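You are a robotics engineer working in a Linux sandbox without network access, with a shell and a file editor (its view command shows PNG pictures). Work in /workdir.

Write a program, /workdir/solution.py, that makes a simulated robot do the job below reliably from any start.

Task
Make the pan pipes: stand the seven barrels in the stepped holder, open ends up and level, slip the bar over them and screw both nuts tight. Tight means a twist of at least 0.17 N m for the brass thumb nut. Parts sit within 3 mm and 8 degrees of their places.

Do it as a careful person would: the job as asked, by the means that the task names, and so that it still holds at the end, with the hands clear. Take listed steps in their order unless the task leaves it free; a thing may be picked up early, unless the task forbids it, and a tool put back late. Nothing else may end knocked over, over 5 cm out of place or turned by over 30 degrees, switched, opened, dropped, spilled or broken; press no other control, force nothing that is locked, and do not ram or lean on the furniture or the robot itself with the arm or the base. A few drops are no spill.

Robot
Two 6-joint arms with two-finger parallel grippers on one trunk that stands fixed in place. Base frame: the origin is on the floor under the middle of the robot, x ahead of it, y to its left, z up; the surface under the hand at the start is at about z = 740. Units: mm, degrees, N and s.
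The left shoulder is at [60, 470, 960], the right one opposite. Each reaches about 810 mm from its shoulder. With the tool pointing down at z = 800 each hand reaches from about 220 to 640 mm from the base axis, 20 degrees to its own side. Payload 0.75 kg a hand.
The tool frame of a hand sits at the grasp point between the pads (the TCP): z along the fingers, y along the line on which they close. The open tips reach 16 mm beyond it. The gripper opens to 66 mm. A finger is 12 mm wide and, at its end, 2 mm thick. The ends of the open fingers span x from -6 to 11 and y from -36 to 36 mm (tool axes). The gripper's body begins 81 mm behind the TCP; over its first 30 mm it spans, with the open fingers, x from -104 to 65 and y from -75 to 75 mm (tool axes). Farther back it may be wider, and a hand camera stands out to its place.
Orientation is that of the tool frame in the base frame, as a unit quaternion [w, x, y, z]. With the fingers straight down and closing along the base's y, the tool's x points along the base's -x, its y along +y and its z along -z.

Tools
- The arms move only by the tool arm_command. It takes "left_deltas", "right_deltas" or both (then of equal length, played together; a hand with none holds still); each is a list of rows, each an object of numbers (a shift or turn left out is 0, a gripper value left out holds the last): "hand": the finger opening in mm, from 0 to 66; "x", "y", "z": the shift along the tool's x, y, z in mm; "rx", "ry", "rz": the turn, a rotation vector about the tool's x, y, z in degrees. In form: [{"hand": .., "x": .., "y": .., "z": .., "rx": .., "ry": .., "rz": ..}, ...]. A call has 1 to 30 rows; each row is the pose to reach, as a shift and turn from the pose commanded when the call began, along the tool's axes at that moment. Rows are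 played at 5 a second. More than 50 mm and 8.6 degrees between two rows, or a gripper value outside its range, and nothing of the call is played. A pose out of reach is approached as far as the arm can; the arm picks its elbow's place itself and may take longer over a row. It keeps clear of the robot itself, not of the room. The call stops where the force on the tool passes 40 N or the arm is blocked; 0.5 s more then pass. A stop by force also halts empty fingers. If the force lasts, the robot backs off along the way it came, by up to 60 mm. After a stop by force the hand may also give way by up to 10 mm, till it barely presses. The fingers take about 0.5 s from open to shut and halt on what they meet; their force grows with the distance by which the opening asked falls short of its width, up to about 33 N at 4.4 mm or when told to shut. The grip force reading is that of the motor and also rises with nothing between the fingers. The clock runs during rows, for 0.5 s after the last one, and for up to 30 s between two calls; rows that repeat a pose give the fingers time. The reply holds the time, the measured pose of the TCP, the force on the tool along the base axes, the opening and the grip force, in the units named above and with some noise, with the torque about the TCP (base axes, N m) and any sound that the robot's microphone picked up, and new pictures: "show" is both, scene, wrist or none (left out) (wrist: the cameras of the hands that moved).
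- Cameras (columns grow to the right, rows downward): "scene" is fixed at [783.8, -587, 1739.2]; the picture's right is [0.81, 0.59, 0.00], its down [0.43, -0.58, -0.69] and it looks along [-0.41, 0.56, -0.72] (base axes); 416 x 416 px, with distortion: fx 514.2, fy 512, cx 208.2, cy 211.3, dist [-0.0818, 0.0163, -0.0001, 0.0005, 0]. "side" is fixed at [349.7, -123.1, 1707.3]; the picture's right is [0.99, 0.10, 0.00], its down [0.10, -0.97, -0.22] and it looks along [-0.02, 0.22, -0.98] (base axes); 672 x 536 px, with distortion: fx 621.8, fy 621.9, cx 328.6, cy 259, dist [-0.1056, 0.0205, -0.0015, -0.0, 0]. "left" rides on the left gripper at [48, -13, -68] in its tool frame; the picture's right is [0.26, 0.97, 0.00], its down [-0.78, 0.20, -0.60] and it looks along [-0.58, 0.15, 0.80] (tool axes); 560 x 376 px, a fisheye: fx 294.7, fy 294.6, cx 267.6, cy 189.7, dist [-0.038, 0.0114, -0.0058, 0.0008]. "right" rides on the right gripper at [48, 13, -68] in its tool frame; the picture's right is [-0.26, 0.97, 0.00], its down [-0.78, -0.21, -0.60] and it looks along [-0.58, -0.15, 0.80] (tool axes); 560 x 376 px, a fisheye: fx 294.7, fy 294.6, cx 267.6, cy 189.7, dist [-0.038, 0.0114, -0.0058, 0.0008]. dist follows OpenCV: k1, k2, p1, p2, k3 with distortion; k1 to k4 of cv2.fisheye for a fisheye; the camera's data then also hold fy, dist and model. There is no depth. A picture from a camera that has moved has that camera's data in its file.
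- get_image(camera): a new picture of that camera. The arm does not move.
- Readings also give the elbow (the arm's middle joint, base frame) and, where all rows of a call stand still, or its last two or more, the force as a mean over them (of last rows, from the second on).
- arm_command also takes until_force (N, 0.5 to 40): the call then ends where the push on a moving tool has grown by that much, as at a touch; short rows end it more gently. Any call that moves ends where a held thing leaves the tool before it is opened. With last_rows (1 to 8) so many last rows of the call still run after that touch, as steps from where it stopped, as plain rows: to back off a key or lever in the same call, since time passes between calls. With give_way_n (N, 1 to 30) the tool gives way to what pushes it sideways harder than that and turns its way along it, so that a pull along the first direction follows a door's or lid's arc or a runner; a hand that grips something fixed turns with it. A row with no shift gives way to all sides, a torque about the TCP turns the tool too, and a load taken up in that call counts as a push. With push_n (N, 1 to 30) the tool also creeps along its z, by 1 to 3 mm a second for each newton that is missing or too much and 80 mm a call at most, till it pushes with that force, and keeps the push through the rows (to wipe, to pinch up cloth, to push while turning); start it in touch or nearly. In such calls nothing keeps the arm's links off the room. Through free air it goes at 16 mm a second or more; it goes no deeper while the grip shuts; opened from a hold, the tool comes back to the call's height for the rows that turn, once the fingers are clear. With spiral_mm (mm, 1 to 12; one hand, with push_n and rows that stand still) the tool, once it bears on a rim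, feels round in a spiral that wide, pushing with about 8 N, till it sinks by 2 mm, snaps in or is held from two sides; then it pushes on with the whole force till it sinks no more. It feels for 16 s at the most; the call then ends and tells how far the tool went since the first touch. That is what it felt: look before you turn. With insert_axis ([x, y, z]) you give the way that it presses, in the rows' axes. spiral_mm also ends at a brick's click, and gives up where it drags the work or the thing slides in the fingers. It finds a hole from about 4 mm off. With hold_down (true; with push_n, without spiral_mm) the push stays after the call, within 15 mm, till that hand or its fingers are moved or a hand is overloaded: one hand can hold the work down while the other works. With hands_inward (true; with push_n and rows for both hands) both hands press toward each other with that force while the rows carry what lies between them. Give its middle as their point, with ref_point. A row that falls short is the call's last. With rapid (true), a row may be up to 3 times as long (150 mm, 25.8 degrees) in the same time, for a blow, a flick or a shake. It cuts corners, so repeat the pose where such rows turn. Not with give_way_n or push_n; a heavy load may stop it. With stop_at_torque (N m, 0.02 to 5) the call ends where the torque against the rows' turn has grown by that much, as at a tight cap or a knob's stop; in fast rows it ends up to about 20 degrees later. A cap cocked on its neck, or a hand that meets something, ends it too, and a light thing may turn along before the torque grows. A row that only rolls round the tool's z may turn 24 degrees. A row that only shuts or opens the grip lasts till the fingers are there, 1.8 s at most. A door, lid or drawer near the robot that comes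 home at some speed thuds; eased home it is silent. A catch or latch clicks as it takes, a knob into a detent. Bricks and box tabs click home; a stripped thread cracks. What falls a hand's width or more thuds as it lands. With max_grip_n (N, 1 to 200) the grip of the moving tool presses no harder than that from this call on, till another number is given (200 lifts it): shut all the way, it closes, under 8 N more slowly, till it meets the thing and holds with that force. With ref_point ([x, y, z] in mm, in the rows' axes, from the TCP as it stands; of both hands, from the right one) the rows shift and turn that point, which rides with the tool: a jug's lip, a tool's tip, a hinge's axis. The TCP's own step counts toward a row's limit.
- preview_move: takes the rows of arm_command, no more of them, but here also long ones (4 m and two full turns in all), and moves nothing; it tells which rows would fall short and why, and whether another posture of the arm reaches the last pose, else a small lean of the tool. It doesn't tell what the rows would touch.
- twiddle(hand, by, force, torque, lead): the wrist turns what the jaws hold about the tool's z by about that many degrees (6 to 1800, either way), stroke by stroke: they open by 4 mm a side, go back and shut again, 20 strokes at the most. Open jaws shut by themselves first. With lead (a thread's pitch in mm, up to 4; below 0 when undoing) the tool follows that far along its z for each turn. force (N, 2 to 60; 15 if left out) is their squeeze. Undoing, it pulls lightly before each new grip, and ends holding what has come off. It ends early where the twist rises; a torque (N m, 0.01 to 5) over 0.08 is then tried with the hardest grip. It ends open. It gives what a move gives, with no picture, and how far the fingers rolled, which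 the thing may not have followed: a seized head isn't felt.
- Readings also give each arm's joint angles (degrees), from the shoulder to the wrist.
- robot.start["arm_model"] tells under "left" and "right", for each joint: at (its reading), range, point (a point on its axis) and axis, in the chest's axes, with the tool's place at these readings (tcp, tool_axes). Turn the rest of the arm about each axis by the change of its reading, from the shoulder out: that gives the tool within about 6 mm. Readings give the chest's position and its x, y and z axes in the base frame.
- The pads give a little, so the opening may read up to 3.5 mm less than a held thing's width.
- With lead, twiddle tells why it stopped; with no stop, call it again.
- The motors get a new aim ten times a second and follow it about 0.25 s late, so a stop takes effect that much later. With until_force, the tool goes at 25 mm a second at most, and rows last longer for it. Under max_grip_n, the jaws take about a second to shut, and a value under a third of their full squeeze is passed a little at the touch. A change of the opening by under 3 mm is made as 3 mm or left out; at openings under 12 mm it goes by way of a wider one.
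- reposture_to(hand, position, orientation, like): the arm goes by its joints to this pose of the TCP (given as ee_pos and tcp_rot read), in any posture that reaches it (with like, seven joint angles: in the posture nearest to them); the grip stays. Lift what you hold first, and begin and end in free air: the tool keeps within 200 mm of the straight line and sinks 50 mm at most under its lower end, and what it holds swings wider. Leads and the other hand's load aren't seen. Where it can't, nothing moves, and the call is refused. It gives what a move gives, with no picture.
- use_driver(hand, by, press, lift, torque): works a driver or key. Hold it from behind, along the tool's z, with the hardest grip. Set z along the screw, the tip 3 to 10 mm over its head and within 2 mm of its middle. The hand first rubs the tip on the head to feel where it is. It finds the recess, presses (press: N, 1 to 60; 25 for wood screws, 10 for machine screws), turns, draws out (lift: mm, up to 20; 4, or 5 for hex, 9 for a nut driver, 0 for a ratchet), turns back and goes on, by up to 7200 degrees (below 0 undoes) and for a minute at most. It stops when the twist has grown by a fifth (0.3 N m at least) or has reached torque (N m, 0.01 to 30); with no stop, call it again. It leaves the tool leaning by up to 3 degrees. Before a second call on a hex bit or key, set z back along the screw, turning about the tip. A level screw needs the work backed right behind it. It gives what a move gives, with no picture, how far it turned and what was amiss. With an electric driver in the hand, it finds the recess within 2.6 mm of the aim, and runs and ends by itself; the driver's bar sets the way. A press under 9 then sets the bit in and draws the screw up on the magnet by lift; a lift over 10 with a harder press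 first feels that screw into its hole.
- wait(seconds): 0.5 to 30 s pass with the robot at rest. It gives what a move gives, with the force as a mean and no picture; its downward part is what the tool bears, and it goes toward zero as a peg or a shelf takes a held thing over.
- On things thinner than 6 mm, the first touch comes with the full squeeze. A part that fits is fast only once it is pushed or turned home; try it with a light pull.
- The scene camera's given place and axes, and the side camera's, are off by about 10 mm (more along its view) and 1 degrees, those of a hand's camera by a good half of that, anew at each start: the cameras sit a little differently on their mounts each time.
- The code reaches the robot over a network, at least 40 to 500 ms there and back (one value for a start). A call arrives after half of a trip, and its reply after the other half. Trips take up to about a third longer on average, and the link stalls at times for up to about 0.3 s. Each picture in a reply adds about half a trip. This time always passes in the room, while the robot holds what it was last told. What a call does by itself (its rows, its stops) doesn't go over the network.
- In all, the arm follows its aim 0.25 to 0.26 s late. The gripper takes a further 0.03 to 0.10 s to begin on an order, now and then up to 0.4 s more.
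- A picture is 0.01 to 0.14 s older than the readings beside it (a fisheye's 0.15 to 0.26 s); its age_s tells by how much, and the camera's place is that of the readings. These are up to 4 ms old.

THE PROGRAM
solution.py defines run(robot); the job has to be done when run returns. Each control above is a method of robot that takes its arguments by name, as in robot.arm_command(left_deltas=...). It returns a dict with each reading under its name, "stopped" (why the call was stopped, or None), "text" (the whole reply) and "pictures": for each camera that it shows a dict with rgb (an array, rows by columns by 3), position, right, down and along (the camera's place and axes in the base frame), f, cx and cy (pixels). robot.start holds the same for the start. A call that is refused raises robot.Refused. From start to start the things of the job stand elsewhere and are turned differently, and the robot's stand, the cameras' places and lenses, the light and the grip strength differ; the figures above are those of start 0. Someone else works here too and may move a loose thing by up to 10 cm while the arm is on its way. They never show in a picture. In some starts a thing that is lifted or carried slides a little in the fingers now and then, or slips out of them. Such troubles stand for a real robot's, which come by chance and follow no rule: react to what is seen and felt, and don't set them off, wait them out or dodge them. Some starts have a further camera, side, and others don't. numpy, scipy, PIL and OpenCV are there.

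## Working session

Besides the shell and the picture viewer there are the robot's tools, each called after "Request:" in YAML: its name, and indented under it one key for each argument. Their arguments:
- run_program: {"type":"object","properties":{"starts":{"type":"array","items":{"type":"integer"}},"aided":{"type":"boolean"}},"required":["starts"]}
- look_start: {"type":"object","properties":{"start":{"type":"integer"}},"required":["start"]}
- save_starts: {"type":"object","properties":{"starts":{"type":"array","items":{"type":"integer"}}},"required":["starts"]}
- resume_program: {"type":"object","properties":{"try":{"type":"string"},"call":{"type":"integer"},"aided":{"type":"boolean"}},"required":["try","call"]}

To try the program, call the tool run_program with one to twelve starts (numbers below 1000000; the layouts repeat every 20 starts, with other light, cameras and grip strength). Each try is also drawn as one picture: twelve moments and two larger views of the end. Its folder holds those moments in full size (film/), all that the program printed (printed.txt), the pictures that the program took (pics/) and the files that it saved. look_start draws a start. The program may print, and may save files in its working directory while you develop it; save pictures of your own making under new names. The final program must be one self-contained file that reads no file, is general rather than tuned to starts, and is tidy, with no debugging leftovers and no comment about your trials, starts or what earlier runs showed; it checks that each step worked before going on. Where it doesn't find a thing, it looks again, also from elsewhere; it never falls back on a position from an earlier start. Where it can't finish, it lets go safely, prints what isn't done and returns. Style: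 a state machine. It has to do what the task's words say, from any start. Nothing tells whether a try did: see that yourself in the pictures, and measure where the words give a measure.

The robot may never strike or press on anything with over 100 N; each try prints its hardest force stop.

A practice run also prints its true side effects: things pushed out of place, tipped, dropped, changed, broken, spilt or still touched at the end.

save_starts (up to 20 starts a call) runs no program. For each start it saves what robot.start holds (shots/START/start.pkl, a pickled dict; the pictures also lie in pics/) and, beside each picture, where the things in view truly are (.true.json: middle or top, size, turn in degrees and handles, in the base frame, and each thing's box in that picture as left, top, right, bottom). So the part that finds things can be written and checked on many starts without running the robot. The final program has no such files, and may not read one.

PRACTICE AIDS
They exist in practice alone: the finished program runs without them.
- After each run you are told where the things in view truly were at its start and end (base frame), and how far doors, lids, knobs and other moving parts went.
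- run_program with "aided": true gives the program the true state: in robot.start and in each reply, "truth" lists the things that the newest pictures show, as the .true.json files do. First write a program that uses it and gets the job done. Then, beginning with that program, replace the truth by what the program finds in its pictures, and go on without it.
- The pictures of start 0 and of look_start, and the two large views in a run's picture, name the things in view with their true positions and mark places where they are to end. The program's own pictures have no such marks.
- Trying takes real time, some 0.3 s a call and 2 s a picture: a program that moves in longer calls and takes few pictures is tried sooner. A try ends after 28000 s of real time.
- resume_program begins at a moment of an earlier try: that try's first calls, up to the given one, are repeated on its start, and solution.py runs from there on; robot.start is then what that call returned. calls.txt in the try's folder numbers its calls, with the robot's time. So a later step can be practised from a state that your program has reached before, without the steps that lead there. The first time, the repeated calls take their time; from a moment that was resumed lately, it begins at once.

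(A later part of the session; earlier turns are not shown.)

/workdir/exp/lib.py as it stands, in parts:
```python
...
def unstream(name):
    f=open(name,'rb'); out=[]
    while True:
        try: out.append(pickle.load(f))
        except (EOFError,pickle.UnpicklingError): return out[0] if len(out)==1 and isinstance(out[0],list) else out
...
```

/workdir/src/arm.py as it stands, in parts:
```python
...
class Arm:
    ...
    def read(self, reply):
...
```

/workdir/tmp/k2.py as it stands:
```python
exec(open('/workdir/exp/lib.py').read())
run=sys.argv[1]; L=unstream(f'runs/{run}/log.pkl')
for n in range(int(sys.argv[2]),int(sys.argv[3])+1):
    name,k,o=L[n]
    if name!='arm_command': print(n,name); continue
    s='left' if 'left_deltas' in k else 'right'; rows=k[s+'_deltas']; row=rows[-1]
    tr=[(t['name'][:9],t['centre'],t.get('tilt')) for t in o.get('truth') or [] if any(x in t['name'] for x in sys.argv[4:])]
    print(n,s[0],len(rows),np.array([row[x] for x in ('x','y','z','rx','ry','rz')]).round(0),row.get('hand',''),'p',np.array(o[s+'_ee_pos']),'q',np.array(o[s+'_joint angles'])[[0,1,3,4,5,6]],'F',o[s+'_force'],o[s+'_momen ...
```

```bash
cd /workdir && for r in 026_start9 026_start11; do echo "### $r"; grep 'glide\|stopped' runs/$r/printed.txt | cut -c1-220 | head -70; done
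```

```text
### 026_start9
      glide 67 torque 0.11 F [2.1, -1.3, 6.8] w 23.4 height 6.0 turns 0.0 th1 az-140 pad [ 4.4  2.3 11.4] [([445.0, 95.0, 807.0], 2), ([445.0, 95.0, 807.0], 2), ([445.0, 94.0, 807.0], 2)]
      glide 70 torque -0.06 F [6.1, -3.9, -0.2] w 31.2 height 5.3 turns 0.7 th-1 az128 pad [ 8.3 -1.8 47.2] [([443.0, 95.0, 806.0], 0), ([443.0, 95.0, 806.0], 0), ([443.0, 95.0, 806.0], 0)]
      glide 67 torque 0.13 F [-0.7, 1.4, 6.6] w 23.4 height 5.7 turns 0.7 th1 az-139 pad [ 5.3  1.6 12.6] [([444.0, 94.0, 807.0], 2), ([445.0, 94.0, 807.0], 2), ([445.0, 94.0, 807.0], 2)]
      glide 70 torque -0.09 F [2.3, -1.3, -0.7] w 31.2 height 5.0 turns 1.5 th-1 az128 pad [ 8.2 -1.4 49.1] [([443.0, 94.0, 806.0], 0), ([443.0, 94.0, 806.0], 0), ([443.0, 94.0, 806.0], 0)]
      glide 67 torque 0.08 F [-0.9, 2.0, 6.7] w 23.4 height 5.1 turns 1.5 th-1 az-140 pad [ 5.3  1.5 11.8] [([445.0, 94.0, 807.0], 2), ([445.0, 94.0, 807.0], 2), ([445.0, 94.0, 807.0], 2)]
      glide 70 torque -0.08 F [5.8, -3.4, -1.2] w 31.2 height 4.4 turns 2.2 th-1 az127 pad [ 6.8 -6.4 47.8] [([443.0, 95.0, 806.0], 0), ([443.0, 95.0, 806.0], 0), ([443.0, 95.0, 806.0], 0)]
      glide 67 torque 0.06 F [-2.5, 1.5, 6.8] w 23.4 height 4.1 turns 2.2 th1 az-139 pad [2.4 0.2 9.8] [([444.0, 95.0, 807.0], 1), ([444.0, 94.0, 807.0], 2), ([445.0, 94.0, 807.0], 2)]
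      glide 70 torque -0.07 F [4.9, -2.2, -0.2] w 31.2 height 3.4 turns 3.0 th-1 az129 pad [ 7.9 -1.9 45. ] [([443.0, 95.0, 806.0], 0), ([443.0, 95.0, 806.0], 0), ([443.0, 95.0, 806.0], 0)]
      glide 67 torque 0.11 F [-0.4, 0.9, 4.8] w 23.4 height 3.9 turns 3.0 th-1 az-140 pad [3.4 1.3 8.7] [([444.0, 94.0, 807.0], 2), ([445.0, 94.0, 807.0], 2), ([445.0, 94.0, 807.0], 2)]
      glide 70 torque -0.06 F [5.0, -4.3, -0.4] w 31.2 height 3.1 turns 3.7 th-1 az127 pad [ 5.5 -4.4 46.4] [([443.0, 95.0, 806.0], 0), ([443.0, 95.0, 806.0], 0), ([443.0, 95.0, 806.0], 0)]
      glide 67 torque 0.10 F [-3.1, 2.1, 4.5] w 23.4 height 3.6 turns 3.7 th1 az-139 pad [ 3.8  1.7 10. ] [([444.0, 94.0, 807.0], 2), ([445.0, 94.0, 807.0], 2), ([445.0, 94.0, 807.0], 2)]
      glide 70 torque -0.06 F [3.4, -1.9, -0.9] w 31.2 height 2.8 turns 4.5 th-1 az128 pad [ 7.4 -2.4 47.7] [([443.0, 95.0, 806.0], 0), ([443.0, 95.0, 806.0], 0), ([443.0, 95.0, 806.0], 0)]
      glide 67 torque 0.13 F [-0.9, 0.4, 6.7] w 23.4 height 2.7 turns 4.5 th1 az-140 pad [4.6 2.2 8.6] [([445.0, 94.0, 807.0], 2), ([445.0, 94.0, 807.0], 2), ([445.0, 94.0, 807.0], 2)]
      glide 70 torque -0.09 F [3.8, -2.9, -1.1] w 31.2 height 2.0 turns 5.2 th-1 az127 pad [ 7.6 -3.4 46.9] [([443.0, 95.0, 806.0], 0), ([443.0, 95.0, 806.0], 0), ([443.0, 95.0, 806.0], 0)]
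      glide 67 torque 0.17 F [-1.9, 1.9, 6.3] w 23.4 height 1.9 turns 5.2 th1 az-140 pad [4.4 1.5 8.6] [([445.0, 94.0, 807.0], 2), ([445.0, 94.0, 807.0], 2), ([445.0, 94.0, 807.0], 2)]
      glide 70 torque -0.03 F [2.2, -0.7, -1.6] w 31.2 height 1.2 turns 6.0 th-1 az127 pad [ 8.7 -3.3 46.5] [([443.0, 94.0, 806.0], 0), ([443.0, 94.0, 806.0], 0), ([443.0, 94.0, 806.0], 0)]
   !stopped 361 stopped in row 7 (left hand): the torque grew by the amount asked; the commanded pose is now the measured one
      glide 67 torque -0.15 F [2.3, -1.3, 2.0] w 23.4 height 1.1 turns 6.0 th1 az105 pad [1.4 0.  8.2] [([444.0, 95.0, 807.0], 1)]
      glide 8 torque 0.31 F [-5.3, 2.0, 1.6] w 23.4 height 1.1 turns 6.0 th0 az73 pad [ 0.3 -0.2  7.8] [([443.0, 95.0, 807.0], 0)]
      glide 32 torque 0.10 F [-7.5, 6.4, 0.8] w 23.4 height 6.0 turns 0.0 th14 az-115 pad [-0.1  0.5  9.7] [([443.0, 95.0, 807.0], 0), ([443.0, 95.0, 806.0], 0)]
      glide 35 torque -0.07 F [-6.3, 10.5, -1.7] w 31.2 height 5.6 turns 0.4 th14 az13 pad [ 6.7  4.6 44.1] [([443.0, 95.0, 806.0], 0), ([443.0, 95.0, 806.0], 0)]
      glide 32 torque 0.10 F [-6.2, 6.4, 1.0] w 23.4 height 6.0 turns 0.4 th14 az-116 pad [0.3 0.8 8. ] [([443.0, 95.0, 807.0], 0), ([443.0, 95.0, 807.0], 0)]
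      glide 35 torque -0.06 F [-7.4, 9.1, -0.8] w 31.2 height 5.6 turns 0.7 th14 az12 pad [ 6.6  3.9 48.6] [([443.0, 95.0, 806.0], 0), ([443.0, 95.0, 806.0], 0)]
      glide 32 torque 0.03 F [-7.3, 7.9, 1.1] w 23.7 height 5.8 turns 0.7 th14 az-116 pad [ 0.6 -0.  13.4] [([443.0, 95.0, 807.0], 0), ([443.0, 95.0, 807.0], 0)]
      glide 35 torque -0.06 F [-0.4, 2.3, 0.2] w 31.7 height 5.4 turns 1.1 th14 az12 pad [ 6.5  4.3 41.9] [([443.0, 95.0, 806.0], 0), ([443.0, 95.0, 806.0], 0)]
      glide 32 torque 0.04 F [-7.3, 6.2, -0.8] w 23.9 height 5.4 turns 1.1 th14 az-116 pad [-0.4  1.  12.3] [([443.0, 95.0, 807.0], 1), ([443.0, 95.0, 807.0], 0)]
      glide 35 torque -0.09 F [-7.5, 10.2, -1.5] w 31.7 height 5.1 turns 1.4 th15 az12 pad [ 5.5  6.5 54.4] [([443.0, 95.0, 806.0], 0), ([443.0, 95.0, 806.0], 0)]
      glide 32 torque 0.05 F [-7.6, 9.0, 0.1] w 23.4 height 5.1 turns 1.4 th13 az-117 pad [-0.  -0.1 15. ] [([443.0, 95.0, 807.0], 0), ([443.0, 95.0, 807.0], 0)]
      glide 35 torque -0.07 F [-1.2, 2.9, 0.6] w 31.5 height 4.7 turns 1.8 th13 az13 pad [ 0.9 -1.3 42.5] [([443.0, 95.0, 806.0], 0), ([443.0, 95.0, 806.0], 0)]
      glide 32 torque 0.11 F [-9.5, 8.3, -1.2] w 23.4 height 4.3 turns 1.8 th14 az-115 pad [-2.1  1.6 15.7] [([442.0, 96.0, 809.0], 2), ([442.0, 96.0, 808.0], 2)]
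      glide 35 torque -0.03 F [-1.3, 2.0, 1.0] w 31.2 height 4.0 turns 2.1 th16 az12 pad [ 9.9  4.5 67.2] [([443.0, 95.0, 806.0], 0), ([443.0, 95.0, 806.0], 0)]
      glide 32 torque 0.06 F [-9.8, 9.5, -3.9] w 23.7 height 4.4 turns 2.1 th14 az-116 pad [ 2.   3.2 18. ] [([444.0, 96.0, 809.0], 2), ([444.0, 96.0, 809.0], 2)]
      glide 35 torque -0.09 F [-6.0, 9.6, -0.3] w 31.7 height 4.1 turns 2.5 th14 az12 pad [ 7.1  2.8 48.6] [([443.0, 95.0, 806.0], 0), ([443.0, 95.0, 806.0], 0)]
      glide 32 torque 0.05 F [-9.2, 8.6, -2.6] w 23.9 height 4.2 turns 2.5 th13 az-117 pad [ 1.1  2.5 11.8] [([444.0, 95.0, 808.0], 1), ([443.0, 96.0, 808.0], 1)]
      glide 35 torque -0.07 F [-8.2, 10.4, -0.5] w 31.7 height 3.8 turns 2.8 th14 az12 pad [ 5.1  5.3 40.7] [([443.0, 95.0, 806.0], 0), ([443.0, 95.0, 806.0], 0)]
      glide 32 torque 0.07 F [-8.7, 9.1, -2.6] w 23.4 height 3.5 turns 2.8 th14 az-115 pad [-0.5  1.5 10.5] [([443.0, 96.0, 808.0], 1), ([443.0, 96.0, 808.0], 1)]
      glide 35 torque -0.05 F [-6.8, 9.2, -1.8] w 31.5 height 3.2 turns 3.2 th16 az12 pad [ 8.8  2.7 62.8] [([443.0, 95.0, 806.0], 0), ([443.0, 95.0, 806.0], 0)]
      glide 32 torque 0.13 F [-7.4, 7.6, -0.2] w 23.4 height 2.9 turns 3.2 th14 az-115 pad [-1.5  0.5 10.3] [([442.0, 95.0, 807.0], 1), ([442.0, 95.0, 807.0], 1)]
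      glide 35 torque -0.08 F [-6.3, 9.7, -1.6] w 31.2 height 2.6 turns 3.6 th16 az12 pad [ 4.9  1.1 57.2] [([443.0, 95.0, 806.0], 0), ([443.0, 95.0, 806.0], 0)]
      glide 32 torque 0.09 F [-8.7, 7.2, -0.2] w 23.4 height 2.6 turns 3.6 th14 az-117 pad [-0.3  0.7 11.3] [([443.0, 95.0, 807.0], 0), ([443.0, 96.0, 807.0], 0)]
      glide 35 torque -0.08 F [2.4, -2.4, 1.7] w 31.5 height 2.3 turns 3.9 th15 az12 pad [ 7.5  2.8 55.7] [([443.0, 95.0, 806.0], 0), ([443.0, 95.0, 806.0], 0)]
      glide 32 torque 0.09 F [-7.0, 7.7, 1.5] w 23.7 height 2.1 turns 3.9 th14 az-116 pad [ 0.6 -0.6  5.1] [([443.0, 95.0, 807.0], 0), ([443.0, 95.0, 807.0], 0)]
      glide 35 torque -0.07 F [-6.7, 10.7, -0.3] w 31.7 height 1.7 turns 4.3 th15 az13 pad [ 8.1  1.1 56.5] [([443.0, 95.0, 806.0], 0), ([443.0, 95.0, 806.0], 0)]
      glide 32 torque 0.09 F [-7.8, 6.5, -0.3] w 23.9 height 1.8 turns 4.3 th14 az-116 pad [0.3 0.2 9.1] [([443.0, 95.0, 807.0], 0), ([443.0, 95.0, 807.0], 0)]
      glide 35 torque -0.05 F [-6.7, 10.1, -1.7] w 31.7 height 1.5 turns 4.6 th15 az13 pad [ 8.   3.7 58.1] [([443.0, 95.0, 806.0], 0), ([443.0, 95.0, 806.0], 0)]
   !stopped 563 stopped in row 29 (left hand): the held thing left the tool; the commanded pose is now the measured one
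      glide 32 torque -0.05 F [-3.8, 4.0, -0.6] w 0.0 height 1.6 turns 4.6 th14 az-102 pad [ 0.8  0.2 19.7] [([443.0, 95.0, 806.0], 0)]
right nut: stopped in row 29 (left hand): the held thing left the tool; the commanded pose is now the measured one
      glide 33 torque 0.03 F [-6.7, 5.2, 1.7] w 23.7 height 1.1 turns 4.6 th14 az-116 pad [-0.9 -0.6  5.3] [([443.0, 95.0, 807.0], 0), ([443.0, 95.0, 807.0], 0)]
      glide 36 torque -0.08 F [-1.7, 2.3, 0.1] w 31.7 height 0.7 turns 5.0 th15 az17 pad [ 8.3  3.6 55.8] [([443.0, 95.0, 806.0], 0), ([443.0, 95.0, 806.0], 0)]
      glide 33 torque 0.13 F [-7.4, 7.4, 1.2] w 23.4 height 0.8 turns 5.0 th14 az-116 pad [-0.9 -0.5  4.5] [([443.0, 95.0, 807.0], 0), ([443.0, 95.0, 807.0], 0)]
      glide 36 torque -0.04 F [-6.2, 10.2, -1.1] w 31.5 height 0.5 turns 5.4 th15 az17 pad [ 8.6  3.6 56. ] [([443.0, 95.0, 806.0], 0), ([443.0, 95.0, 806.0], 0)]
      glide 33 torque 0.02 F [-5.7, 7.8, 0.5] w 23.4 height 0.1 turns 5.4 th13 az-116 pad [0.6 0.3 5.4] [([443.0, 94.0, 807.0], 0), ([443.0, 94.0, 807.0], 0)]
      glide 36 torque -0.07 F [-6.8, 10.8, -1.7] w 31.2 height 0.0 turns 5.7 th16 az16 pad [ 3.  -4.7 59.6] [([443.0, 94.0, 806.0], 0), ([443.0, 94.0, 806.0], 0)]
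   !stopped 605 stopped in row 13 (left hand): the torque grew by the amount asked; the commanded pose is now the measured one
      glide 33 torque -0.11 F [-5.7, 9.1, -1.7] w 23.4 height 0.0 turns 5.7 th13 az-29 pad [ 3.2 -0.7  7.9] [([444.0, 94.0, 807.0], 1)]
      glide 8 torque 0.17 F [1.7, -0.7, 4.7] w 23.1 height 0.0 turns 5.7 th14 az-59 pad [ 3.5 -6.7  7. ] [([443.0, 94.0, 807.0], 0)]
### 026_start11
      glide 76 torque 0.11 F [3.0, -2.0, 8.6] w 23.2 height 6.0 turns 0.0 th1 az-175 pad [ 4.   0.3 11.2] [([443.0, 95.0, 807.0], 0), ([444.0, 95.0, 807.0], 1), ([444.0, 95.0, 807.0], 2)]
      glide 79 torque -0.07 F [4.2, -2.6, -0.8] w 31.3 height 5.2 turns 0.8 th-2 az128 pad [ 8.9 -3.  47.1] [([443.0, 95.0, 806.0], 0), ([443.0, 95.0, 806.0], 0), ([443.0, 95.0, 806.0], 0)]
      glide 76 torque 0.14 F [2.9, -1.1, 7.7] w 23.2 height 5.1 turns 0.8 th1 az-175 pad [ 2.7 -0.2 10.6] [([443.0, 95.0, 806.0], 0), ([444.0, 95.0, 807.0], 1), ([444.0, 95.0, 807.0], 1)]
      glide 79 torque -0.11 F [6.1, -4.1, -0.6] w 31.3 height 4.2 turns 1.7 th-1 az128 pad [ 6.2 -5.4 48.4] [([443.0, 95.0, 806.0], 0), ([443.0, 95.0, 806.0], 0), ([443.0, 95.0, 806.0], 0)]
      glide 76 torque 0.13 F [2.2, -1.9, 4.0] w 23.6 height 3.8 turns 1.7 th1 az-175 pad [ 1.1  1.  11.7] [([442.0, 95.0, 807.0], 1), ([443.0, 95.0, 807.0], 0), ([444.0, 95.0, 807.0], 1)]
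      glide 79 torque -0.08 F [3.9, -2.8, -1.3] w 31.3 height 3.0 turns 2.5 th-1 az129 pad [ 6.5 -0.9 49.3] [([443.0, 95.0, 806.0], 0), ([443.0, 95.0, 806.0], 0), ([443.0, 95.0, 806.0], 0)]
      glide 76 torque 0.04 F [-1.0, 0.5, 4.5] w 23.2 height 3.4 turns 2.5 th0 az-176 pad [ 3.4 -0.2  7.5] [([443.0, 95.0, 807.0], 0), ([444.0, 95.0, 807.0], 1), ([444.0, 95.0, 807.0], 1)]
      glide 79 torque -0.06 F [3.5, -2.4, -1.6] w 31.3 height 2.6 turns 3.4 th-1 az127 pad [ 6.6 -3.9 45.6] [([443.0, 95.0, 806.0], 0), ([443.0, 95.0, 806.0], 0), ([443.0, 95.0, 806.0], 0)]
      glide 76 torque 0.12 F [-1.5, 1.7, 5.0] w 23.6 height 2.6 turns 3.4 th1 az-175 pad [3.5 0.1 8.7] [([444.0, 95.0, 807.0], 1), ([444.0, 95.0, 807.0], 1), ([444.0, 95.0, 807.0], 2)]
      glide 79 torque -0.08 F [6.8, -5.7, 0.2] w 31.6 height 1.7 turns 4.2 th-1 az128 pad [ 8.8 -2.8 46.8] [([443.0, 95.0, 806.0], 0), ([443.0, 95.0, 806.0], 0), ([443.0, 95.0, 806.0], 0)]
      glide 76 torque 0.13 F [2.7, -1.2, 7.8] w 23.6 height 1.5 turns 4.2 th1 az-176 pad [3.4 0.2 7.2] [([443.0, 95.0, 807.0], 1), ([444.0, 95.0, 807.0], 1), ([444.0, 95.0, 807.0], 1)]
      glide 79 torque -0.05 F [5.6, -4.1, -0.9] w 31.6 height 0.7 turns 5.1 th-1 az128 pad [ 6.2 -3.7 45.1] [([443.0, 95.0, 806.0], 0), ([443.0, 95.0, 806.0], 0), ([443.0, 95.0, 806.0], 0)]
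      glide 76 torque 0.15 F [1.1, -0.8, 7.5] w 23.6 height 0.9 turns 5.1 th0 az-175 pad [2.  0.1 7.4] [([443.0, 95.0, 807.0], 0), ([444.0, 95.0, 807.0], 1), ([444.0, 94.0, 807.0], 1)]
      glide 79 torque -0.04 F [1.9, -0.8, -1.9] w 31.6 height 0.1 turns 5.9 th-1 az128 pad [ 6.  -2.7 44.1] [([443.0, 94.0, 806.0], 0), ([443.0, 94.0, 806.0], 0), ([443.0, 94.0, 806.0], 0)]
   !stopped 352 stopped in row 21 (left hand): the torque grew by the amount asked; the commanded pose is now the measured one
      glide 76 torque -0.26 F [1.6, -0.8, 3.2] w 23.2 height 0.0 turns 5.9 th1 az50 pad [ 0.2 -0.6  6.3] [([444.0, 95.0, 807.0], 1)]
      glide 8 torque 0.19 F [-4.7, 3.7, 1.9] w 23.6 height 0.0 turns 5.9 th-0 az18 pad [-0.6  0.2  5.9] [([443.0, 95.0, 806.0], 0)]
      glide 31 torque 0.08 F [-9.7, 11.7, -3.7] w 23.6 height 6.0 turns 0.0 th14 az-110 pad [ 0.   3.2 19. ] [([443.0, 96.0, 809.0], 1), ([443.0, 96.0, 809.0], 1)]
      glide 34 torque -0.04 F [-7.8, 10.5, -1.7] w 31.6 height 5.7 turns 0.3 th16 az14 pad [ 2.3 -1.2 63. ] [([443.0, 95.0, 806.0], 0), ([443.0, 95.0, 806.0], 0)]
   !stopped 430 stopped in row 4 (left hand): the torque grew by the amount asked; the commanded pose is now the measured one
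      glide 31 torque -0.01 F [-7.8, 10.1, -2.6] w 23.6 height 5.9 turns 0.3 th13 az-1 pad [0.7 0.5 5. ] [([443.0, 95.0, 807.0], 0)]
      glide 6 torque -0.04 F [-6.9, 11.4, -1.2] w 31.3 height 5.8 turns 0.4 th15 az11 pad [ 2.8 -0.7 59.7] [([443.0, 95.0, 806.0], 0)]
      glide 31 torque 0.14 F [-8.8, 8.7, 0.3] w 23.9 height 6.0 turns 0.4 th15 az-112 pad [-1.4  1.1 14.7] [([442.0, 95.0, 807.0], 1), ([442.0, 95.0, 807.0], 1)]
      glide 34 torque -0.05 F [-6.4, 9.4, -1.7] w 31.9 height 5.7 turns 0.7 th16 az11 pad [ 4.7  1.4 71. ] [([443.0, 95.0, 806.0], 0), ([443.0, 95.0, 806.0], 0)]
      glide 31 torque 0.09 F [-9.8, 9.1, -2.8] w 23.9 height 5.4 turns 0.7 th14 az-112 pad [-0.7  1.8 13.3] [([443.0, 96.0, 808.0], 1), ([443.0, 96.0, 808.0], 1)]
      glide 34 torque -0.08 F [-3.8, 4.7, -0.1] w 31.9 height 5.0 turns 1.1 th16 az12 pad [ 4.3  0.7 69. ] [([443.0, 95.0, 806.0], 0), ([443.0, 95.0, 806.0], 0)]
      glide 31 torque 0.11 F [-8.3, 11.6, 3.2] w 23.6 height 4.4 turns 1.1 th14 az-111 pad [2.8 0.3 4.7] [([444.0, 94.0, 807.0], 1), ([444.0, 94.0, 807.0], 1)]
      glide 34 torque -0.08 F [7.2, -7.2, 0.0] w 31.6 height 4.1 turns 1.4 th13 az13 pad [-1.4 -6.2 22.7] [([443.0, 95.0, 806.0], 0), ([443.0, 95.0, 806.0], 0)]
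      glide 31 torque 0.08 F [-9.3, 9.2, -3.4] w 23.6 height 4.0 turns 1.4 th14 az-111 pad [-1.2  3.  15.9] [([442.0, 96.0, 809.0], 2), ([443.0, 96.0, 809.0], 1)]
      glide 34 torque -0.06 F [-7.1, 10.0, -2.3] w 31.6 height 3.7 turns 1.8 th17 az11 pad [ 5.9  3.7 72.2] [([443.0, 95.0, 806.0], 0), ([443.0, 95.0, 806.0], 0)]
      glide 31 torque 0.09 F [-9.8, 8.6, -2.7] w 23.2 height 3.9 turns 1.8 th14 az-112 pad [-0.8  0.8 13.7] [([443.0, 96.0, 808.0], 1), ([443.0, 96.0, 808.0], 1)]
      glide 34 torque -0.06 F [-7.4, 11.2, -2.7] w 31.3 height 3.5 turns 2.1 th15 az13 pad [ 5.5  1.6 67.4] [([443.0, 95.0, 806.0], 0), ([443.0, 95.0, 806.0], 0)]
      glide 31 torque 0.09 F [-8.3, 6.8, 2.1] w 23.6 height 3.3 turns 2.1 th14 az-112 pad [-0.8 -0.6 10.4] [([443.0, 95.0, 807.0], 0), ([443.0, 95.0, 806.0], 0)]
      glide 34 torque -0.07 F [-8.5, 10.2, -1.9] w 31.6 height 3.0 turns 2.4 th15 az12 pad [ 6.5  1.6 61.8] [([443.0, 95.0, 806.0], 0), ([443.0, 95.0, 806.0], 0)]
      glide 31 torque 0.07 F [-4.2, 3.4, 2.3] w 23.6 height 2.8 turns 2.4 th14 az-112 pad [0.5 0.5 9.3] [([443.0, 95.0, 806.0], 0), ([443.0, 95.0, 807.0], 0)]
      glide 34 torque -0.06 F [-7.0, 10.4, -1.5] w 31.6 height 2.5 turns 2.8 th16 az13 pad [ 5.  -0.6 63.9] [([443.0, 95.0, 806.0], 0), ([443.0, 95.0, 806.0], 0)]
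      glide 31 torque 0.05 F [-8.2, 6.8, 2.5] w 23.6 height 2.1 turns 2.8 th14 az-112 pad [-1.1 -0.7  8.4] [([443.0, 95.0, 807.0], 0), ([443.0, 95.0, 807.0], 0)]
      glide 34 torque -0.03 F [-8.0, 11.2, -1.5] w 31.6 height 1.8 turns 3.1 th16 az12 pad [ 2.9 -0.1 65.1] [([443.0, 95.0, 806.0], 0), ([443.0, 95.0, 806.0], 0)]
      glide 31 torque 0.03 F [-8.7, 7.2, -1.0] w 23.9 height 1.6 turns 3.1 th14 az-112 pad [-1.4  1.2  8.8] [([443.0, 96.0, 808.0], 1), ([443.0, 96.0, 808.0], 1)]
      glide 34 torque -0.06 F [-6.7, 10.9, -2.2] w 31.9 height 1.3 turns 3.5 th16 az12 pad [ 5.2  1.8 71.4] [([443.0, 95.0, 806.0], 0), ([443.0, 95.0, 806.0], 0)]
      glide 31 torque 0.07 F [-8.6, 8.4, 1.2] w 23.9 height 1.2 turns 3.5 th15 az-112 pad [ 0.5 -1.2  7.9] [([443.0, 95.0, 807.0], 1), ([444.0, 95.0, 807.0], 1)]
      glide 34 torque -0.06 F [-7.1, 11.0, -2.6] w 31.9 height 0.9 turns 3.8 th15 az13 pad [ 5.4  0.9 62.8] [([443.0, 95.0, 806.0], 0), ([443.0, 95.0, 806.0], 0)]
      glide 31 torque 0.05 F [-9.1, 10.3, -3.8] w 23.9 height 0.8 turns 3.8 th13 az-113 pad [ 1.3  2.8 15.2] [([444.0, 96.0, 810.0], 2), ([444.0, 96.0, 810.0], 2)]
      glide 34 torque -0.09 F [-7.4, 10.8, -1.2] w 31.9 height 0.4 turns 4.2 th14 az13 pad [-0.3  0.8 43.6] [([443.0, 95.0, 806.0], 0), ([443.0, 95.0, 806.0], 0)]
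      glide 31 torque 0.14 F [-9.7, 9.9, -2.6] w 23.6 height 1.1 turns 4.2 th15 az-111 pad [-2.3  1.6 11.4] [([443.0, 96.0, 809.0], 2), ([443.0, 96.0, 809.0], 2)]
      glide 34 torque -0.07 F [-4.7, 6.1, -0.4] w 31.6 height 0.7 turns 4.5 th17 az12 pad [ 6.3  2.  69.9] [([443.0, 96.0, 806.0], 0), ([443.0, 96.0, 806.0], 0)]
      glide 31 torque 0.10 F [-9.4, 8.0, -1.8] w 23.6 height 0.1 turns 4.5 th14 az-112 pad [-0.6  0.1  9.3] [([443.0, 96.0, 808.0], 1), ([443.0, 96.0, 808.0], 1)]
      glide 34 torque -0.09 F [-6.2, 7.9, -0.8] w 31.6 height 0.0 turns 4.9 th16 az13 pad [ 7.3  1.2 65.6] [([443.0, 95.0, 806.0], 0), ([443.0, 95.0, 806.0], 0)]
      glide 31 torque 0.11 F [-7.2, 7.8, 2.6] w 23.2 height 0.0 turns 4.9 th14 az-112 pad [1.5 0.  6.7] [([444.0, 95.0, 807.0], 1), ([444.0, 95.0, 807.0], 1)]
      glide 34 torque -0.04 F [-7.8, 10.9, -1.9] w 31.3 height 0.0 turns 5.2 th15 az13 pad [ 5.8 -0.9 63.7] [([443.0, 95.0, 806.0], 0), ([443.0, 95.0, 806.0], 0)]
      glide 31 torque 0.04 F [-9.2, 8.8, 0.1] w 23.6 height 0.0 turns 5.2 th14 az-112 pad [ 1.2  1.1 10.1] [([444.0, 95.0, 808.0], 1), ([444.0, 95.0, 808.0], 1)]
      glide 34 torque -0.09 F [-6.6, 10.7, -2.4] w 31.6 height 0.0 turns 5.5 th14 az13 pad [ 4.   1.4 48.1] [([443.0, 95.0, 806.0], 0), ([443.0, 95.0, 806.0], 0)]
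      glide 31 torque 0.12 F [-9.4, 9.9, -3.1] w 23.6 height 0.0 turns 5.5 th14 az-110 pad [-2.8  1.3 10.7] [([442.0, 95.0, 808.0], 2), ([442.0, 95.0, 808.0], 2)]
      glide 34 torque -0.07 F [-6.7, 10.6, -2.2] w 31.6 height 0.0 turns 5.9 th17 az13 pad [ 3.2 -1.4 71.2] [([443.0, 95.0, 806.0], 0), ([443.0, 95.0, 806.0], 0)]
   !stopped 645 stopped in row 24 (left hand): the torque grew by the amount asked; the commanded pose is now the measured one
      glide 31 torque -0.30 F [0.6, -0.6, -0.8] w 23.2 height 0.0 turns 5.9 th14 az-81 pad [-0.7 -0.6  8.7] [([443.0, 95.0, 807.0], 0)]
      glide 8 torque 0.18 F [-8.0, 8.5, 0.0] w 23.9 height 0.0 turns 5.9 th14 az-110 pad [-1.2  1.5  9.3] [([443.0, 95.0, 807.0], 0)]
```

```bash
cd /workdir && grep -l "spiral\|push_n" exp/* old/* -r | head; python3 tmp/k2.py 026_start2 309 322 nut holder | cut -c1-330; python3 - <<'E'
exec(open('/workdir/exp/lib.py').read())
L=unstream('runs/026_start2/log.pkl')
print(L[314][2]['text'][:1500]); print([t for t in L[314][2]['truth'] if 'nut' in t['name'] or 'holder' in t['name']])
E
```

```text
exp/t2.py
309 l 11 [-0.  1. 15.  0.  0.  0.]  p [492.2 133.9 879.4] q [ 38.1  42.6  59.2  -0.7  76.1 127.9] F [6.1, -5.6, -0.7] [-0.02, 0.05, 0.07] 23.8 20.9  [('brass thu', [492.0, 134.0, 871.0], 2), ('brass thu', [502.0, -275.0, 747.0], 0), ('stepped p', [493.0, 45.0, 806.0], 0)]
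310 l 4 [ 1. -1.  6.  0.  0.  0.]  p [493.2 133.2 879.4] q [ 38.1  42.6  59.3  -0.7  75.8 127.9] F [-3.1, 1.6, -0.3] [0.03, 0.04, 0.06] 23.8 21.1  [('brass thu', [493.0, 134.0, 871.0], 3), ('brass thu', [502.0, -275.0, 747.0], 0), ('stepped p', [493.0, 45.0, 806.0], 0)]
311 get_image
312 l 8 [-1.  3. 11.  0.  0.  0.]  p [495.2 132.1 877.2] q [ 38.1  42.3  60.3  -0.8  73.8 127.9] F [5.2, -4.4, 8.3] [0.07, 0.1, 0.06] 23.8 21.0  [('brass thu', [495.0, 132.0, 869.0], 3), ('brass thu', [502.0, -275.0, 747.0], 0), ('stepped p', [493.0, 46.0, 807.0], 0)]
313 l 3 [0. 3. 3. 0. 0. 0.]  p [495.  131.8 876.5] q [ 38.1  41.9  61.1  -0.8  72.9 127.9] F [5.8, -4.9, 10.4] [0.02, 0.12, 0.04] 23.8 21.3  [('brass thu', [495.0, 132.0, 869.0], 6), ('brass thu', [502.0, -275.0, 747.0], 0), ('stepped p', [493.0, 46.0, 807.0], 0)]
314 l 3 [-1.  2.  3.  0.  0.  0.]  p [494.8 131.8 875.7] q [ 38.2  41.5  62.   -0.8  71.9 127.9] F [5.5, -4.8, 10.3] [-0.01, 0.1, -0.03] 23.8 21.4  [('brass thu', [495.0, 132.0, 869.0], 7), ('brass thu', [502.0, -275.0, 747.0], 0), ('stepped p', [493.0, 46.0, 807.0], 0)]
315 get_image
316 l 3 [  7. -11. -59.   3.   2.  -0.]  p [491.8 130.7 901.7] q [ 38.4  40.3  59.2  -0.7  76.4 127.9] F [0.5, -0.4, -5.9] [-0.01, 0.02, 0.01] 23.5 20.8  [('brass thu', [492.0, 130.0, 894.0], 10), ('brass thu', [502.0, -275.0, 747.0], 0), ('stepped p', [493.0, 54.0, 823.0], 10)]
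317 l 11 [-6. -0. 14. -5. -1. 30.]  p [492.2 131.8 902.8] q [37.9 43.3 53.3  0.3 82.9 97.7] F [-10.7, 5.5, -3.9] [0.12, 0.08, 0.13] 23.5 21.5  [('brass thu', [491.0, 132.0, 895.0], 11), ('brass thu', [502.0, -275.0, 747.0], 0), ('stepped p', [492.0, 56.0, 824.0], 11)]
318 l 4 [-4.  3.  2.  1. -0.  0.]  p [494.5 134.3 899.7] q [37.7 43.  54.5  0.1 81.5 96.8] F [6.6, -6.6, 2.6] [0.15, 0.26, 0.06] 23.5 21.0  [('brass thu', [493.0, 134.0, 892.0], 9), ('brass thu', [502.0, -275.0, 747.0], 0), ('stepped p', [493.0, 57.0, 822.0], 9)]
319 l 7 [4. 1. 9. 0. 0. 0.]  p [495.5 134.  899.3] q [37.6 42.3 56.   0.1 79.7 96.8] F [5.7, -4.2, 7.3] [0.1, 0.24, -0.06] 23.5 21.2  [('brass thu', [494.0, 134.0, 892.0], 10), ('brass thu', [502.0, -275.0, 747.0], 0), ('stepped p', [493.0, 57.0, 822.0], 10)]
320 l 6 [3. 1. 8. 0. 0. 0.]  p [495.6 133.8 897.8] q [37.7 41.7 57.3  0.  78.1 97. ] F [4.4, -3.4, 12.0] [0.09, 0.21, -0.07] 23.5 21.1  [('brass thu', [495.0, 134.0, 892.0], 10), ('brass thu', [502.0, -275.0, 747.0], 0), ('stepped p', [494.0, 57.0, 822.0], 10)]
321 l 3 [1. 2. 3. 0. 0. 0.]  p [495.2 133.8 897.5] q [37.7 41.3 58.1  0.  77.4 97.1] F [5.0, -2.3, 11.8] [0.05, 0.19, -0.1] 23.3 21.2  [('brass thu', [494.0, 134.0, 892.0], 10), ('brass thu', [502.0, -275.0, 747.0], 0), ('stepped p', [493.0, 57.0, 822.0], 10)]
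322 get_image
time_s: 769.3
left_ee_pos: [494.8, 131.8, 875.7]
left_tcp_rot: [0.012, -0.704, 0.709, -0.039]
left_force: [5.5, -4.8, 10.3]
left_moment: [-0.01, 0.1, -0.03]
left_grip_width: 23.8
left_grip_force: 21.4
left_joint angles: [38.2, 41.5, 0.0, 62.0, -0.8, 71.9, 127.9]
left_elbow: [251.1, 319.9, 1144.9]
right_ee_pos: [348.0, -471.6, 1065.3]
right_tcp_rot: [0.012, 0.016, 1.0, 0.017]
right_force: [-0.3, 0.5, 0.3]
right_moment: [-0.04, -0.02, -0.02]
right_grip_width: 49.7
right_grip_force: 0.0
right_joint angles: [-1.7, -14.3, 0.0, 104.4, 2.0, 88.6, 0.2]
right_elbow: [44.1, -470.1, 1265.1]
left joints allow a turn about the tool's z of: [300.0, -40.0]
chest position: [-0.2, -0.0, 960.1]
chest axes: [[1.0, 0.0, 0.0001], [0.0, 1.0, 0.0001], [-0.0001, -0.0001, 1.0]]
[{'name': 'brass thumb nut', 'centre': [495.0, 132.0, 869.0], 'size': [24.0, 24.0, 14.0], 'yaw': 177.0, 'tilt': 7, 'foot_top_z': [860.0, 877.0]}, {'name': 'brass thumb nut', 'centre': [502.0, -275.0, 747.0], 'size': [24.0, 24.0, 14.0], 'yaw': 123.0, 'tilt': 0, 'foot_top_z': [740.0, 754.0]}, {'name': 'stepped pipe holder', 'centre': [493.0, 46.0, 807.0], 'size': [200.0, 26.0, 111.0], 'yaw': -90.0, 'tilt': 0, 'foot_top_z': [751.0, 862.0]}]
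```

```bash
cd /workdir && grep -n "spiral\|push_n" exp/t2.py | cut -c1-260; ls runs | head -30; grep -il "spiral\|felt\|sank" runs/*/printed.txt runs/*/calls.txt | head
```

```text
24:                r=a.still(2,push_n=8,spiral_mm=4); a.lose_aim(); print('   spiral',tip(),r['text'].split('chest position')[0][-400:],r['text'].split('chest axes')[1][60:])
002_start0
003_start5
003_start6
003_start7
004_start5
005_start1
005_start10
005_start2
005_start8
006_start1
007_start1
008_start3
009_start3
010_start3
011_start5
012_start5
013_start5
014_start5
015_start5
016_start5
017_start5
018_start0
018_start11
018_start17
019_start3
020_start3
021_start3
022_start3
022_start5
023_start3
runs/002_start0/printed.txt
runs/012_start5/printed.txt
runs/013_start5/printed.txt
```

```bash
cd /workdir && for r in 026_start1 026_start2 026_start9 026_start10 026_start11 026_start17; do echo "### $r"; awk '/^== /{p=($2=="insert"); nm=$3 " " $4} p&&/descend/{l=$0; d=nm} /did not go|would not/{print d, l; print "     ->", $0} /^== /{if(l!=""&&ok){}; }' runs/$r/printed.txt | cut -c1-200 | head -12; done; for r in 026_start9 026_start10 026_start11 026_start17; do grep -c "^== insert" runs/$r/printed.txt; done
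```

```text
### 026_start1
yellow call       descend 96 inf (0.3 0.4 30) (1.1 1.9 30|4) (1.7 3.4 30|6) (1.7 3.6 30|6)
     -> yellow: it did not go in
yellow call       descend 110 inf (-0.0 1.6 1) (-0.0 1.9 1|1) (-0.2 1.7 1|2) (-0.5 1.4 1|1) (-1.5 -0.3 2|0) (0.1 0.1 2|2) (0.2 0.2 2|4) (0.4 0.4 2|3)
     -> yellow: it would not line up
yellow call       descend 123 inf (-0.3 0.1 19) (0.1 0.7 16|6) (1.1 4.3 15|9) (2.6 6.3 15|10) (1.0 5.9 15|8)
     -> yellow: it did not go in
yellow call       descend 141 inf (-1.2 -0.1 15) (-0.8 2.6 15|10) (-1.0 3.0 15|9) (-0.7 3.0 14|13)
     -> yellow: it did not go in
yellow call       descend 156 2.2 (-1.4 -2.8 -6) (-2.3 -0.3 -7|3) (-2.5 -2.3 -8|1) (-2.7 -1.0 -9|1) (-2.0 -0.9 -10|3)
     -> yellow: it would not line up
yellow call       descend 172 inf (-0.0 -0.7 29) (-0.1 -0.8 29|0) (5.1 1.4 21|2) (4.7 -0.7 21|2) (4.5 -1.1 20|3) (4.8 -0.7 19|5)
     -> yellow: it did not go in
### 026_start2
orange call       descend 64 inf (0.0 -0.3 30) (-1.0 -0.7 23|-0) (1.3 2.4 24|3) (2.0 3.5 24|6) (2.6 5.3 24|6)
     -> orange: it did not go in
yellow call       descend 116 inf (-0.2 0.3 14) (1.6 3.3 12|6) (1.8 3.6 12|6) (1.8 3.7 12|6)
     -> yellow: it did not go in
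left nut       descend 314 inf (0.3 0.1 9) (2.7 -1.2 7|8) (2.7 -1.6 6|10) (2.6 -1.7 6|10)
     -> left nut: it did not go in
left nut       descend 325 inf (1.3 0.9 18) (1.5 0.8 18|14) (1.7 0.8 18|12) (1.6 0.8 18|16)
     -> left nut: it would not line up
left nut       descend 343 inf (0.9 0.9 16) (1.1 0.6 16|15) (2.7 0.2 15|17) (3.9 0.2 16|20)
     -> left nut: it would not line up
left nut       descend 354 inf (-1.1 0.3 15) (-1.0 0.2 15|19) (0.0 0.0 15|22) (1.7 -0.5 16|22)
     -> left nut: it would not line up
### 026_start9
left nut       descend 245 inf (-0.4 0.3 11) (0.8 -0.4 8|4) (1.0 -0.5 7|10) (0.9 -0.5 7|9) (1.0 -0.6 8|11)
     -> left nut: it did not go in
right nut       descend 396 inf (-0.6 -0.5 9) (3.9 1.3 9|9) (3.6 1.4 9|8) (3.4 1.7 9|12)
     -> right nut: it did not go in
### 026_start10
### 026_start11
left nut       descend 245 inf (0.6 -0.4 10) (2.0 -1.9 8|10) (2.1 -1.8 7|14) (1.4 -1.7 8|9)
     -> left nut: it did not go in
right nut       descend 388 2.3 (-1.2 -0.3 1) (0.5 0.9 3|1) (-1.2 0.1 2|-2) (1.8 0.3 1|1) (0.6 -1.4 -0|-2) (-0.7 0.8 0|-2) (1.5 -1.8 0|-2)
     -> right nut: it would not line up
### 026_start17
yellow call       descend 93 inf (0.5 0.2 30) (-0.7 -0.0 25|1) (-0.4 0.3 19|0) (0.2 1.2 15|6) (1.4 3.6 15|9) (1.5 3.8 15|10) (1.5 3.9 15|10)
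     -> yellow: it did not go in
left nut       descend 319 inf (0.1 -0.5 10) (2.2 -2.0 8|12) (2.1 -2.1 8|8) (2.4 -2.1 7|15)
     -> left nut: it did not go in
12
10
12
12
```

```bash
cd /workdir && grep -i "spiral" runs/002_start0/printed.txt | cut -c1-700 | head -5; grep -i "spiral\|felt\|sank" runs/012_start5/printed.txt | cut -c1-300 | head -3; for r in 026_start2 026_start17; do echo "### $r"; awk '/^== /{p=($2=="insert" && ($3=="yellow"||$3=="orange"))} p' runs/$r/printed.txt | cut -c1-220 | head -44; done
```

```text
   !stopped 92 stopped in row 2 (left hand): it sank and bears again, or is held from two sides; the commanded pose is now the measured one
   spiral [  3.84  -2.28 -25.29] 0.006, -0.149, 0.989, 0.008]
stopped in row 2 (left hand): it sank and bears again, or is held from two sides; the commanded pose is now the measured one
### 026_start2
== insert orange call 53 t 167 real 131
      descend 59 0.5 (-0.1 -0.5 13) (-0.0 -0.4 7|1) (1.3 1.2 3|1) (0.2 -0.5 3|-2) (1.2 1.7 1|1) (1.8 1.2 2|-0) (0.3 -0.4 1|-3)
  look 60 r th-48 az-105 d [-0.   0.1  0.2] [ 0.   0.1 -0. ] board:244/0.97 fingers:72/0.75 holder:34/0.94 orange:18/0.83  | est-true [-0.1 -1.  -1.2] tilt 1/2
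      recheck orange gain 0.045 match 0.65 d [ 0.6  2.1 -2. ] 1.7deg hand [-3.4 -0.2 82. ] 49.0
      descend 60 0.4 (0.0 -0.3 1) 
      descend 64 inf (0.0 -0.3 30) (-1.0 -0.7 23|-0) (1.3 2.4 24|3) (2.0 3.5 24|6) (2.6 5.3 24|6)
  look 65 r th-50 az-105 d [ 0.3 -0.1  0. ] [ 0. -0.  0.] board:250/0.97 fingers:74/0.74 holder:39/0.97 orange:29/0.72  | est-true [ 1.1  1.2 -1.2] tilt 0/3
      recheck orange gain 0.099 match 0.67 d [ 0.2  0.7 -0.6] 3.5deg hand [-3.1 -0.2 82.2] 49.3
  look 65 r th-50 az-105 d [ 0.  -0.  -0.1] [0. 0. 0.] board:250/0.97 fingers:74/0.74 holder:38/0.95 orange:28/0.75  | est-true [ 0.5 -1.  -1.5] tilt 3/3
orange: it did not go in
== insert orange call 69 t 198 real 161
      descend 78 1.0 (-2.9 -1.1 11) (-2.2 1.0 4|1) (-1.0 2.2 2|1) (-1.4 2.0 2|-1) (-1.5 1.8 2|-1) (-2.8 1.2 1|-2) (-2.8 1.7 1|-1) (-2.1 1.0 2|-1) (0.9 0.9 2|2) (0.7 0.7 1|-0)
  look 79 r th-48 az-104 d [-0.2 -0.1  0. ] [-0.  0. -0.] board:249/0.96 fingers:73/0.77 holder:34/0.85 orange:20/0.80  | est-true [ 0.7  0.9 -1.7] tilt 1/4
      recheck orange gain 0.052 match 0.63 d [-0.  -0.   0.7] 1.7deg hand [-2.9 -0.1 82.4] 49.6
      descend 79 0.4 (0.1 -0.4 1) 
      descend 84 1.0 (0.1 -0.4 30) (1.6 -0.1 25|1) (2.1 1.6 22|2) (0.6 -0.6 14|-1) (-0.9 -2.2 6|0) (0.1 -1.0 -0|3)
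  look 85 r th-49 az-105 d [ 0.   0.2 -0.2] [ 0. -0. -0.] board:240/0.99 fingers:73/0.67 holder:69/0.86 orange:17/0.29 REFUTED {'orange'} | est-true [ 0.4 -0.7 -1.3] tilt 1/1
      recheck orange gain 0.049 match 0.68 d [-0.1 -0.2  2.8] 2.3deg hand [-2.9 -0.1 82.4] 49.6
  look 87 r th-49 az-104 d [-0.1 -0.3 -1.7] [-0.1  0.1  0. ] bar:6/0.50 board:273/0.99 fingers:111/0.75 holder:87/0.57 orange:27/0.63  | est-true [ 0.7 -0.7 -0.8] tilt 0/0
      recheck orange gain 0.065 match 0.72 d [0. 0. 5.] 0.0deg [45.6 33.6 30.2] z[ 0.1 -0.4 57.3]
== insert yellow call 104 t 269 real 224
      descend 111 1.7 (0.5 -0.1 19) (0.0 -1.6 13|-1) (0.7 -0.7 7|1) (1.1 -1.3 1|1) (1.3 -1.8 1|0) (0.7 -1.3 -0|0) (-1.9 0.6 -0|-1) (1.0 -1.4 -1|1)
  look 112 r th-42 az-105 d [ 0.3 -0.1 -0.1] [-0.  0. -0.] board:233/0.97 fingers:76/0.64 holder:59/0.81 yellow:35/0.83  | est-true [ 0.  -1.   0.1] tilt 0/2
      recheck yellow gain 0.061 match 0.80 d [ 0.2  0.7 -0. ] 2.6deg hand [-4.9 -0.  71.4] 41.6
      descend 113 0.4 (0.9 -1.9 -1) (-0.2 0.3 -1|0)
      descend 116 inf (-0.2 0.3 14) (1.6 3.3 12|6) (1.8 3.6 12|6) (1.8 3.7 12|6)
  look 117 r th-44 az-105 d [-0.2  0.   0.2] [ 0.  -0.   0.1] board:242/0.97 fingers:77/0.61 holder:63/0.81 yellow:33/0.88  | est-true [ 0.  -1.7 -0.1] tilt 2/3
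      recheck yellow gain 0.054 match 0.81 d [0.2 0.7 0.7] 2.6deg hand [-4.9 -0.  71.5] 41.9
yellow: it did not go in
== insert yellow call 121 t 298 real 252
      descend 123 0.2 (-1.7 0.8 17) (-2.1 1.2 10|-0) (0.2 -0.2 1|2)
  look 124 r th-43 az-104 d [ 0.1 -0.  -0.1] [0.  0.1 0. ] board:239/0.96 fingers:78/0.63 holder:60/0.78 yellow:33/0.94  | est-true [-0.1 -2.1 -0.6] tilt 1/3
      recheck yellow gain 0.063 match 0.76 d [ 0.3  1.  -0.4] 2.0deg hand [-5.  -0.  71.5] 42.3
      descend 124 0.5 (0.0 -0.5 1) 
      descend 127 1.2 (0.0 -0.5 16) (1.3 1.1 11|6) (-1.2 -0.5 4|2) (-1.1 -0.4 -3|3)
  look 128 r th-44 az-105 d [0.4 0.2 0.1] [-0.   0.1  0. ] board:226/0.99 fingers:78/0.67 holder:70/0.84 yellow:32/0.88  | est-true [ 0.8 -1.3 -0.2] tilt 1/1
      recheck yellow gain 0.015 match 0.81 d [0.2 0.7 0.7] 0.0deg hand [-4.7 -0.  71.7] 43.2
  look 130 r th-44 az-104 d [-0.4  0.  -0.2] [ 0.  -0.2 -0.1] bar:26/0.35 board:272/0.96 fingers:104/0.76 holder:110/0.66 yellow:24/0.79 REFUTED {'bar'} | est-true [-0.2 -0.3 -1.1] tilt 0/0
      recheck yellow gain 0.005 match 0.87 d [0. 0. 1.] 0.0deg [44.8 16.7 41.2] z[-0.1  0.1 57.3]
### 026_start17
== insert orange call 51 t 168 real 126
      descend 56 1.2 (-0.3 -2.1 10) (-0.1 -1.4 -5|1) (0.4 -1.1 -5|2) (0.5 -1.0 -6|2) (0.7 -1.0 -6|1) (0.6 -1.1 -6|-0)
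  look 57 r th29 az75 d [-0.3 -0.1 -0.3] [-0. -0. -0.] board:193/0.99 fingers:84/0.86 holder:73/0.95 orange:90/0.94  | est-true [-0.2  0.  -0.7] tilt 1/1
      recheck orange gain 0.005 match 0.94 d [ 0. -0.  0.] 1.2deg hand [ 1.9  0.  83.1] -29.9
      descend 58 0.8 (0.4 -0.8 -6) (-0.1 -0.8 -6|2)
      descend 61 1.6 (-0.1 -0.8 23) (0.3 -0.1 15|1) (0.5 0.3 10|1) (1.5 0.6 -0|2)
  look 62 r th29 az75 d [-0.3 -0.2 -0.3] [ 0.  -0.1 -0.1] board:182/0.99 fingers:92/0.76 holder:146/0.90 orange:70/0.89  | est-true [ 0.1 -0.1 -0. ] tilt 1/2
      recheck orange gain 0.000 match 0.90 d [0. 0. 0.] 0.0deg hand [ 1.9  0.  83.1] -29.7
  look 64 r th29 az75 d [0.7 0.1 0.4] [-0.   0.1  0. ] board:223/0.98 fingers:108/0.94 holder:44/1.00 orange:62/0.92  | est-true [ 0.1  0.2 -0.7] tilt 0/0
      recheck orange gain 0.000 match 0.89 d [0.  0.  0.5] 0.0deg [45.2 34.3 30.3] z[-0.1 -0.1 57.3]
== insert yellow call 76 t 223 real 178
      descend 82 0.4 (-2.6 1.6 14) (1.2 1.1 7|0) (1.7 1.9 3|1) (-0.2 -0.3 3|-2) (-0.2 -0.4 3|-1) (3.3 3.0 -1|0) (0.0 -0.4 -1|-3)
  look 83 r th28 az75 d [ 0.1 -0.3 -0.2] [-0.  0.  0.] board:195/0.99 fingers:87/0.85 holder:79/0.99 yellow:99/0.94  | est-true [ 0.4 -0.5  0.1] tilt 2/3
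      recheck yellow gain 0.000 match 0.98 d [0. 0. 0.] 0.0deg hand [ 3.4  0.1 71.8] -29.7
      descend 87 0.5 (0.1 -1.5 -1) (1.5 -0.4 0|-1) (-0.5 1.4 1|-1) (0.7 -0.9 1|-2) (0.5 0.2 1|-1)
      descend 93 inf (0.5 0.2 30) (-0.7 -0.0 25|1) (-0.4 0.3 19|0) (0.2 1.2 15|6) (1.4 3.6 15|9) (1.5 3.8 15|10) (1.5 3.9 15|10)
  look 94 r th31 az74 d [-0.1  0.1 -0. ] [ 0.   0.1 -0. ] board:194/0.97 fingers:93/0.86 holder:122/0.89 yellow:87/0.94  | est-true [ 0.3  0.3 -0.3] tilt 0/3
      recheck yellow gain 0.009 match 0.99 d [ 0.1  0.2 -0.4] 1.3deg hand [ 3.4  0.1 71.9] -30.6
yellow: it did not go in
== insert yellow call 98 t 264 real 218
      descend 101 0.2 (-1.5 -0.8 14) (-0.4 -0.0 15|-0) (-0.4 -0.5 7|0) (0.2 -0.2 1|2)
  look 102 r th32 az75 d [-0.  -0.1 -0.3] [-0.  0.  0.] board:183/0.96 fingers:89/0.84 holder:77/0.90 yellow:117/0.97  | est-true [ 0.3  0.4 -0.2] tilt 1/1
      recheck yellow gain 0.007 match 0.96 d [ 0.  0. -0.] 1.3deg hand [ 3.3  0.1 72. ] -31.3
      descend 102 0.3 (0.3 0.0 1) 
      descend 107 0.5 (0.3 0.0 30) (0.2 0.0 25|2) (0.0 0.6 19|2) (-0.2 0.3 12|2) (-0.1 0.5 6|2) (-0.1 0.4 1|0)
  look 108 r th32 az75 d [ 0.2  0.1 -0.3] [-0. -0.  0.] board:161/0.97 fingers:93/0.80 holder:189/0.87 yellow:69/0.91  | est-true [ 0.4  0.9 -0.6] tilt 1/1
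      recheck yellow gain 0.005 match 0.97 d [ 0.1  0.3 -0.4] 2.0deg hand [ 3.2  0.1 72. ] -31.3
  look 110 r th32 az75 d [-0.6 -0.9 -1.1] [-0.1  0.1 -0.1] board:188/0.96 fingers:111/0.97 holder:38/0.92 yellow:62/0.94  | est-true [ 0.5  0.3 -1.4] tilt 0/0
      recheck yellow gain 0.001 match 0.96 d [0.  0.  0.5] 0.0deg [44.7 16.4 41. ] z[-0.2 -0.2 57.3]
```

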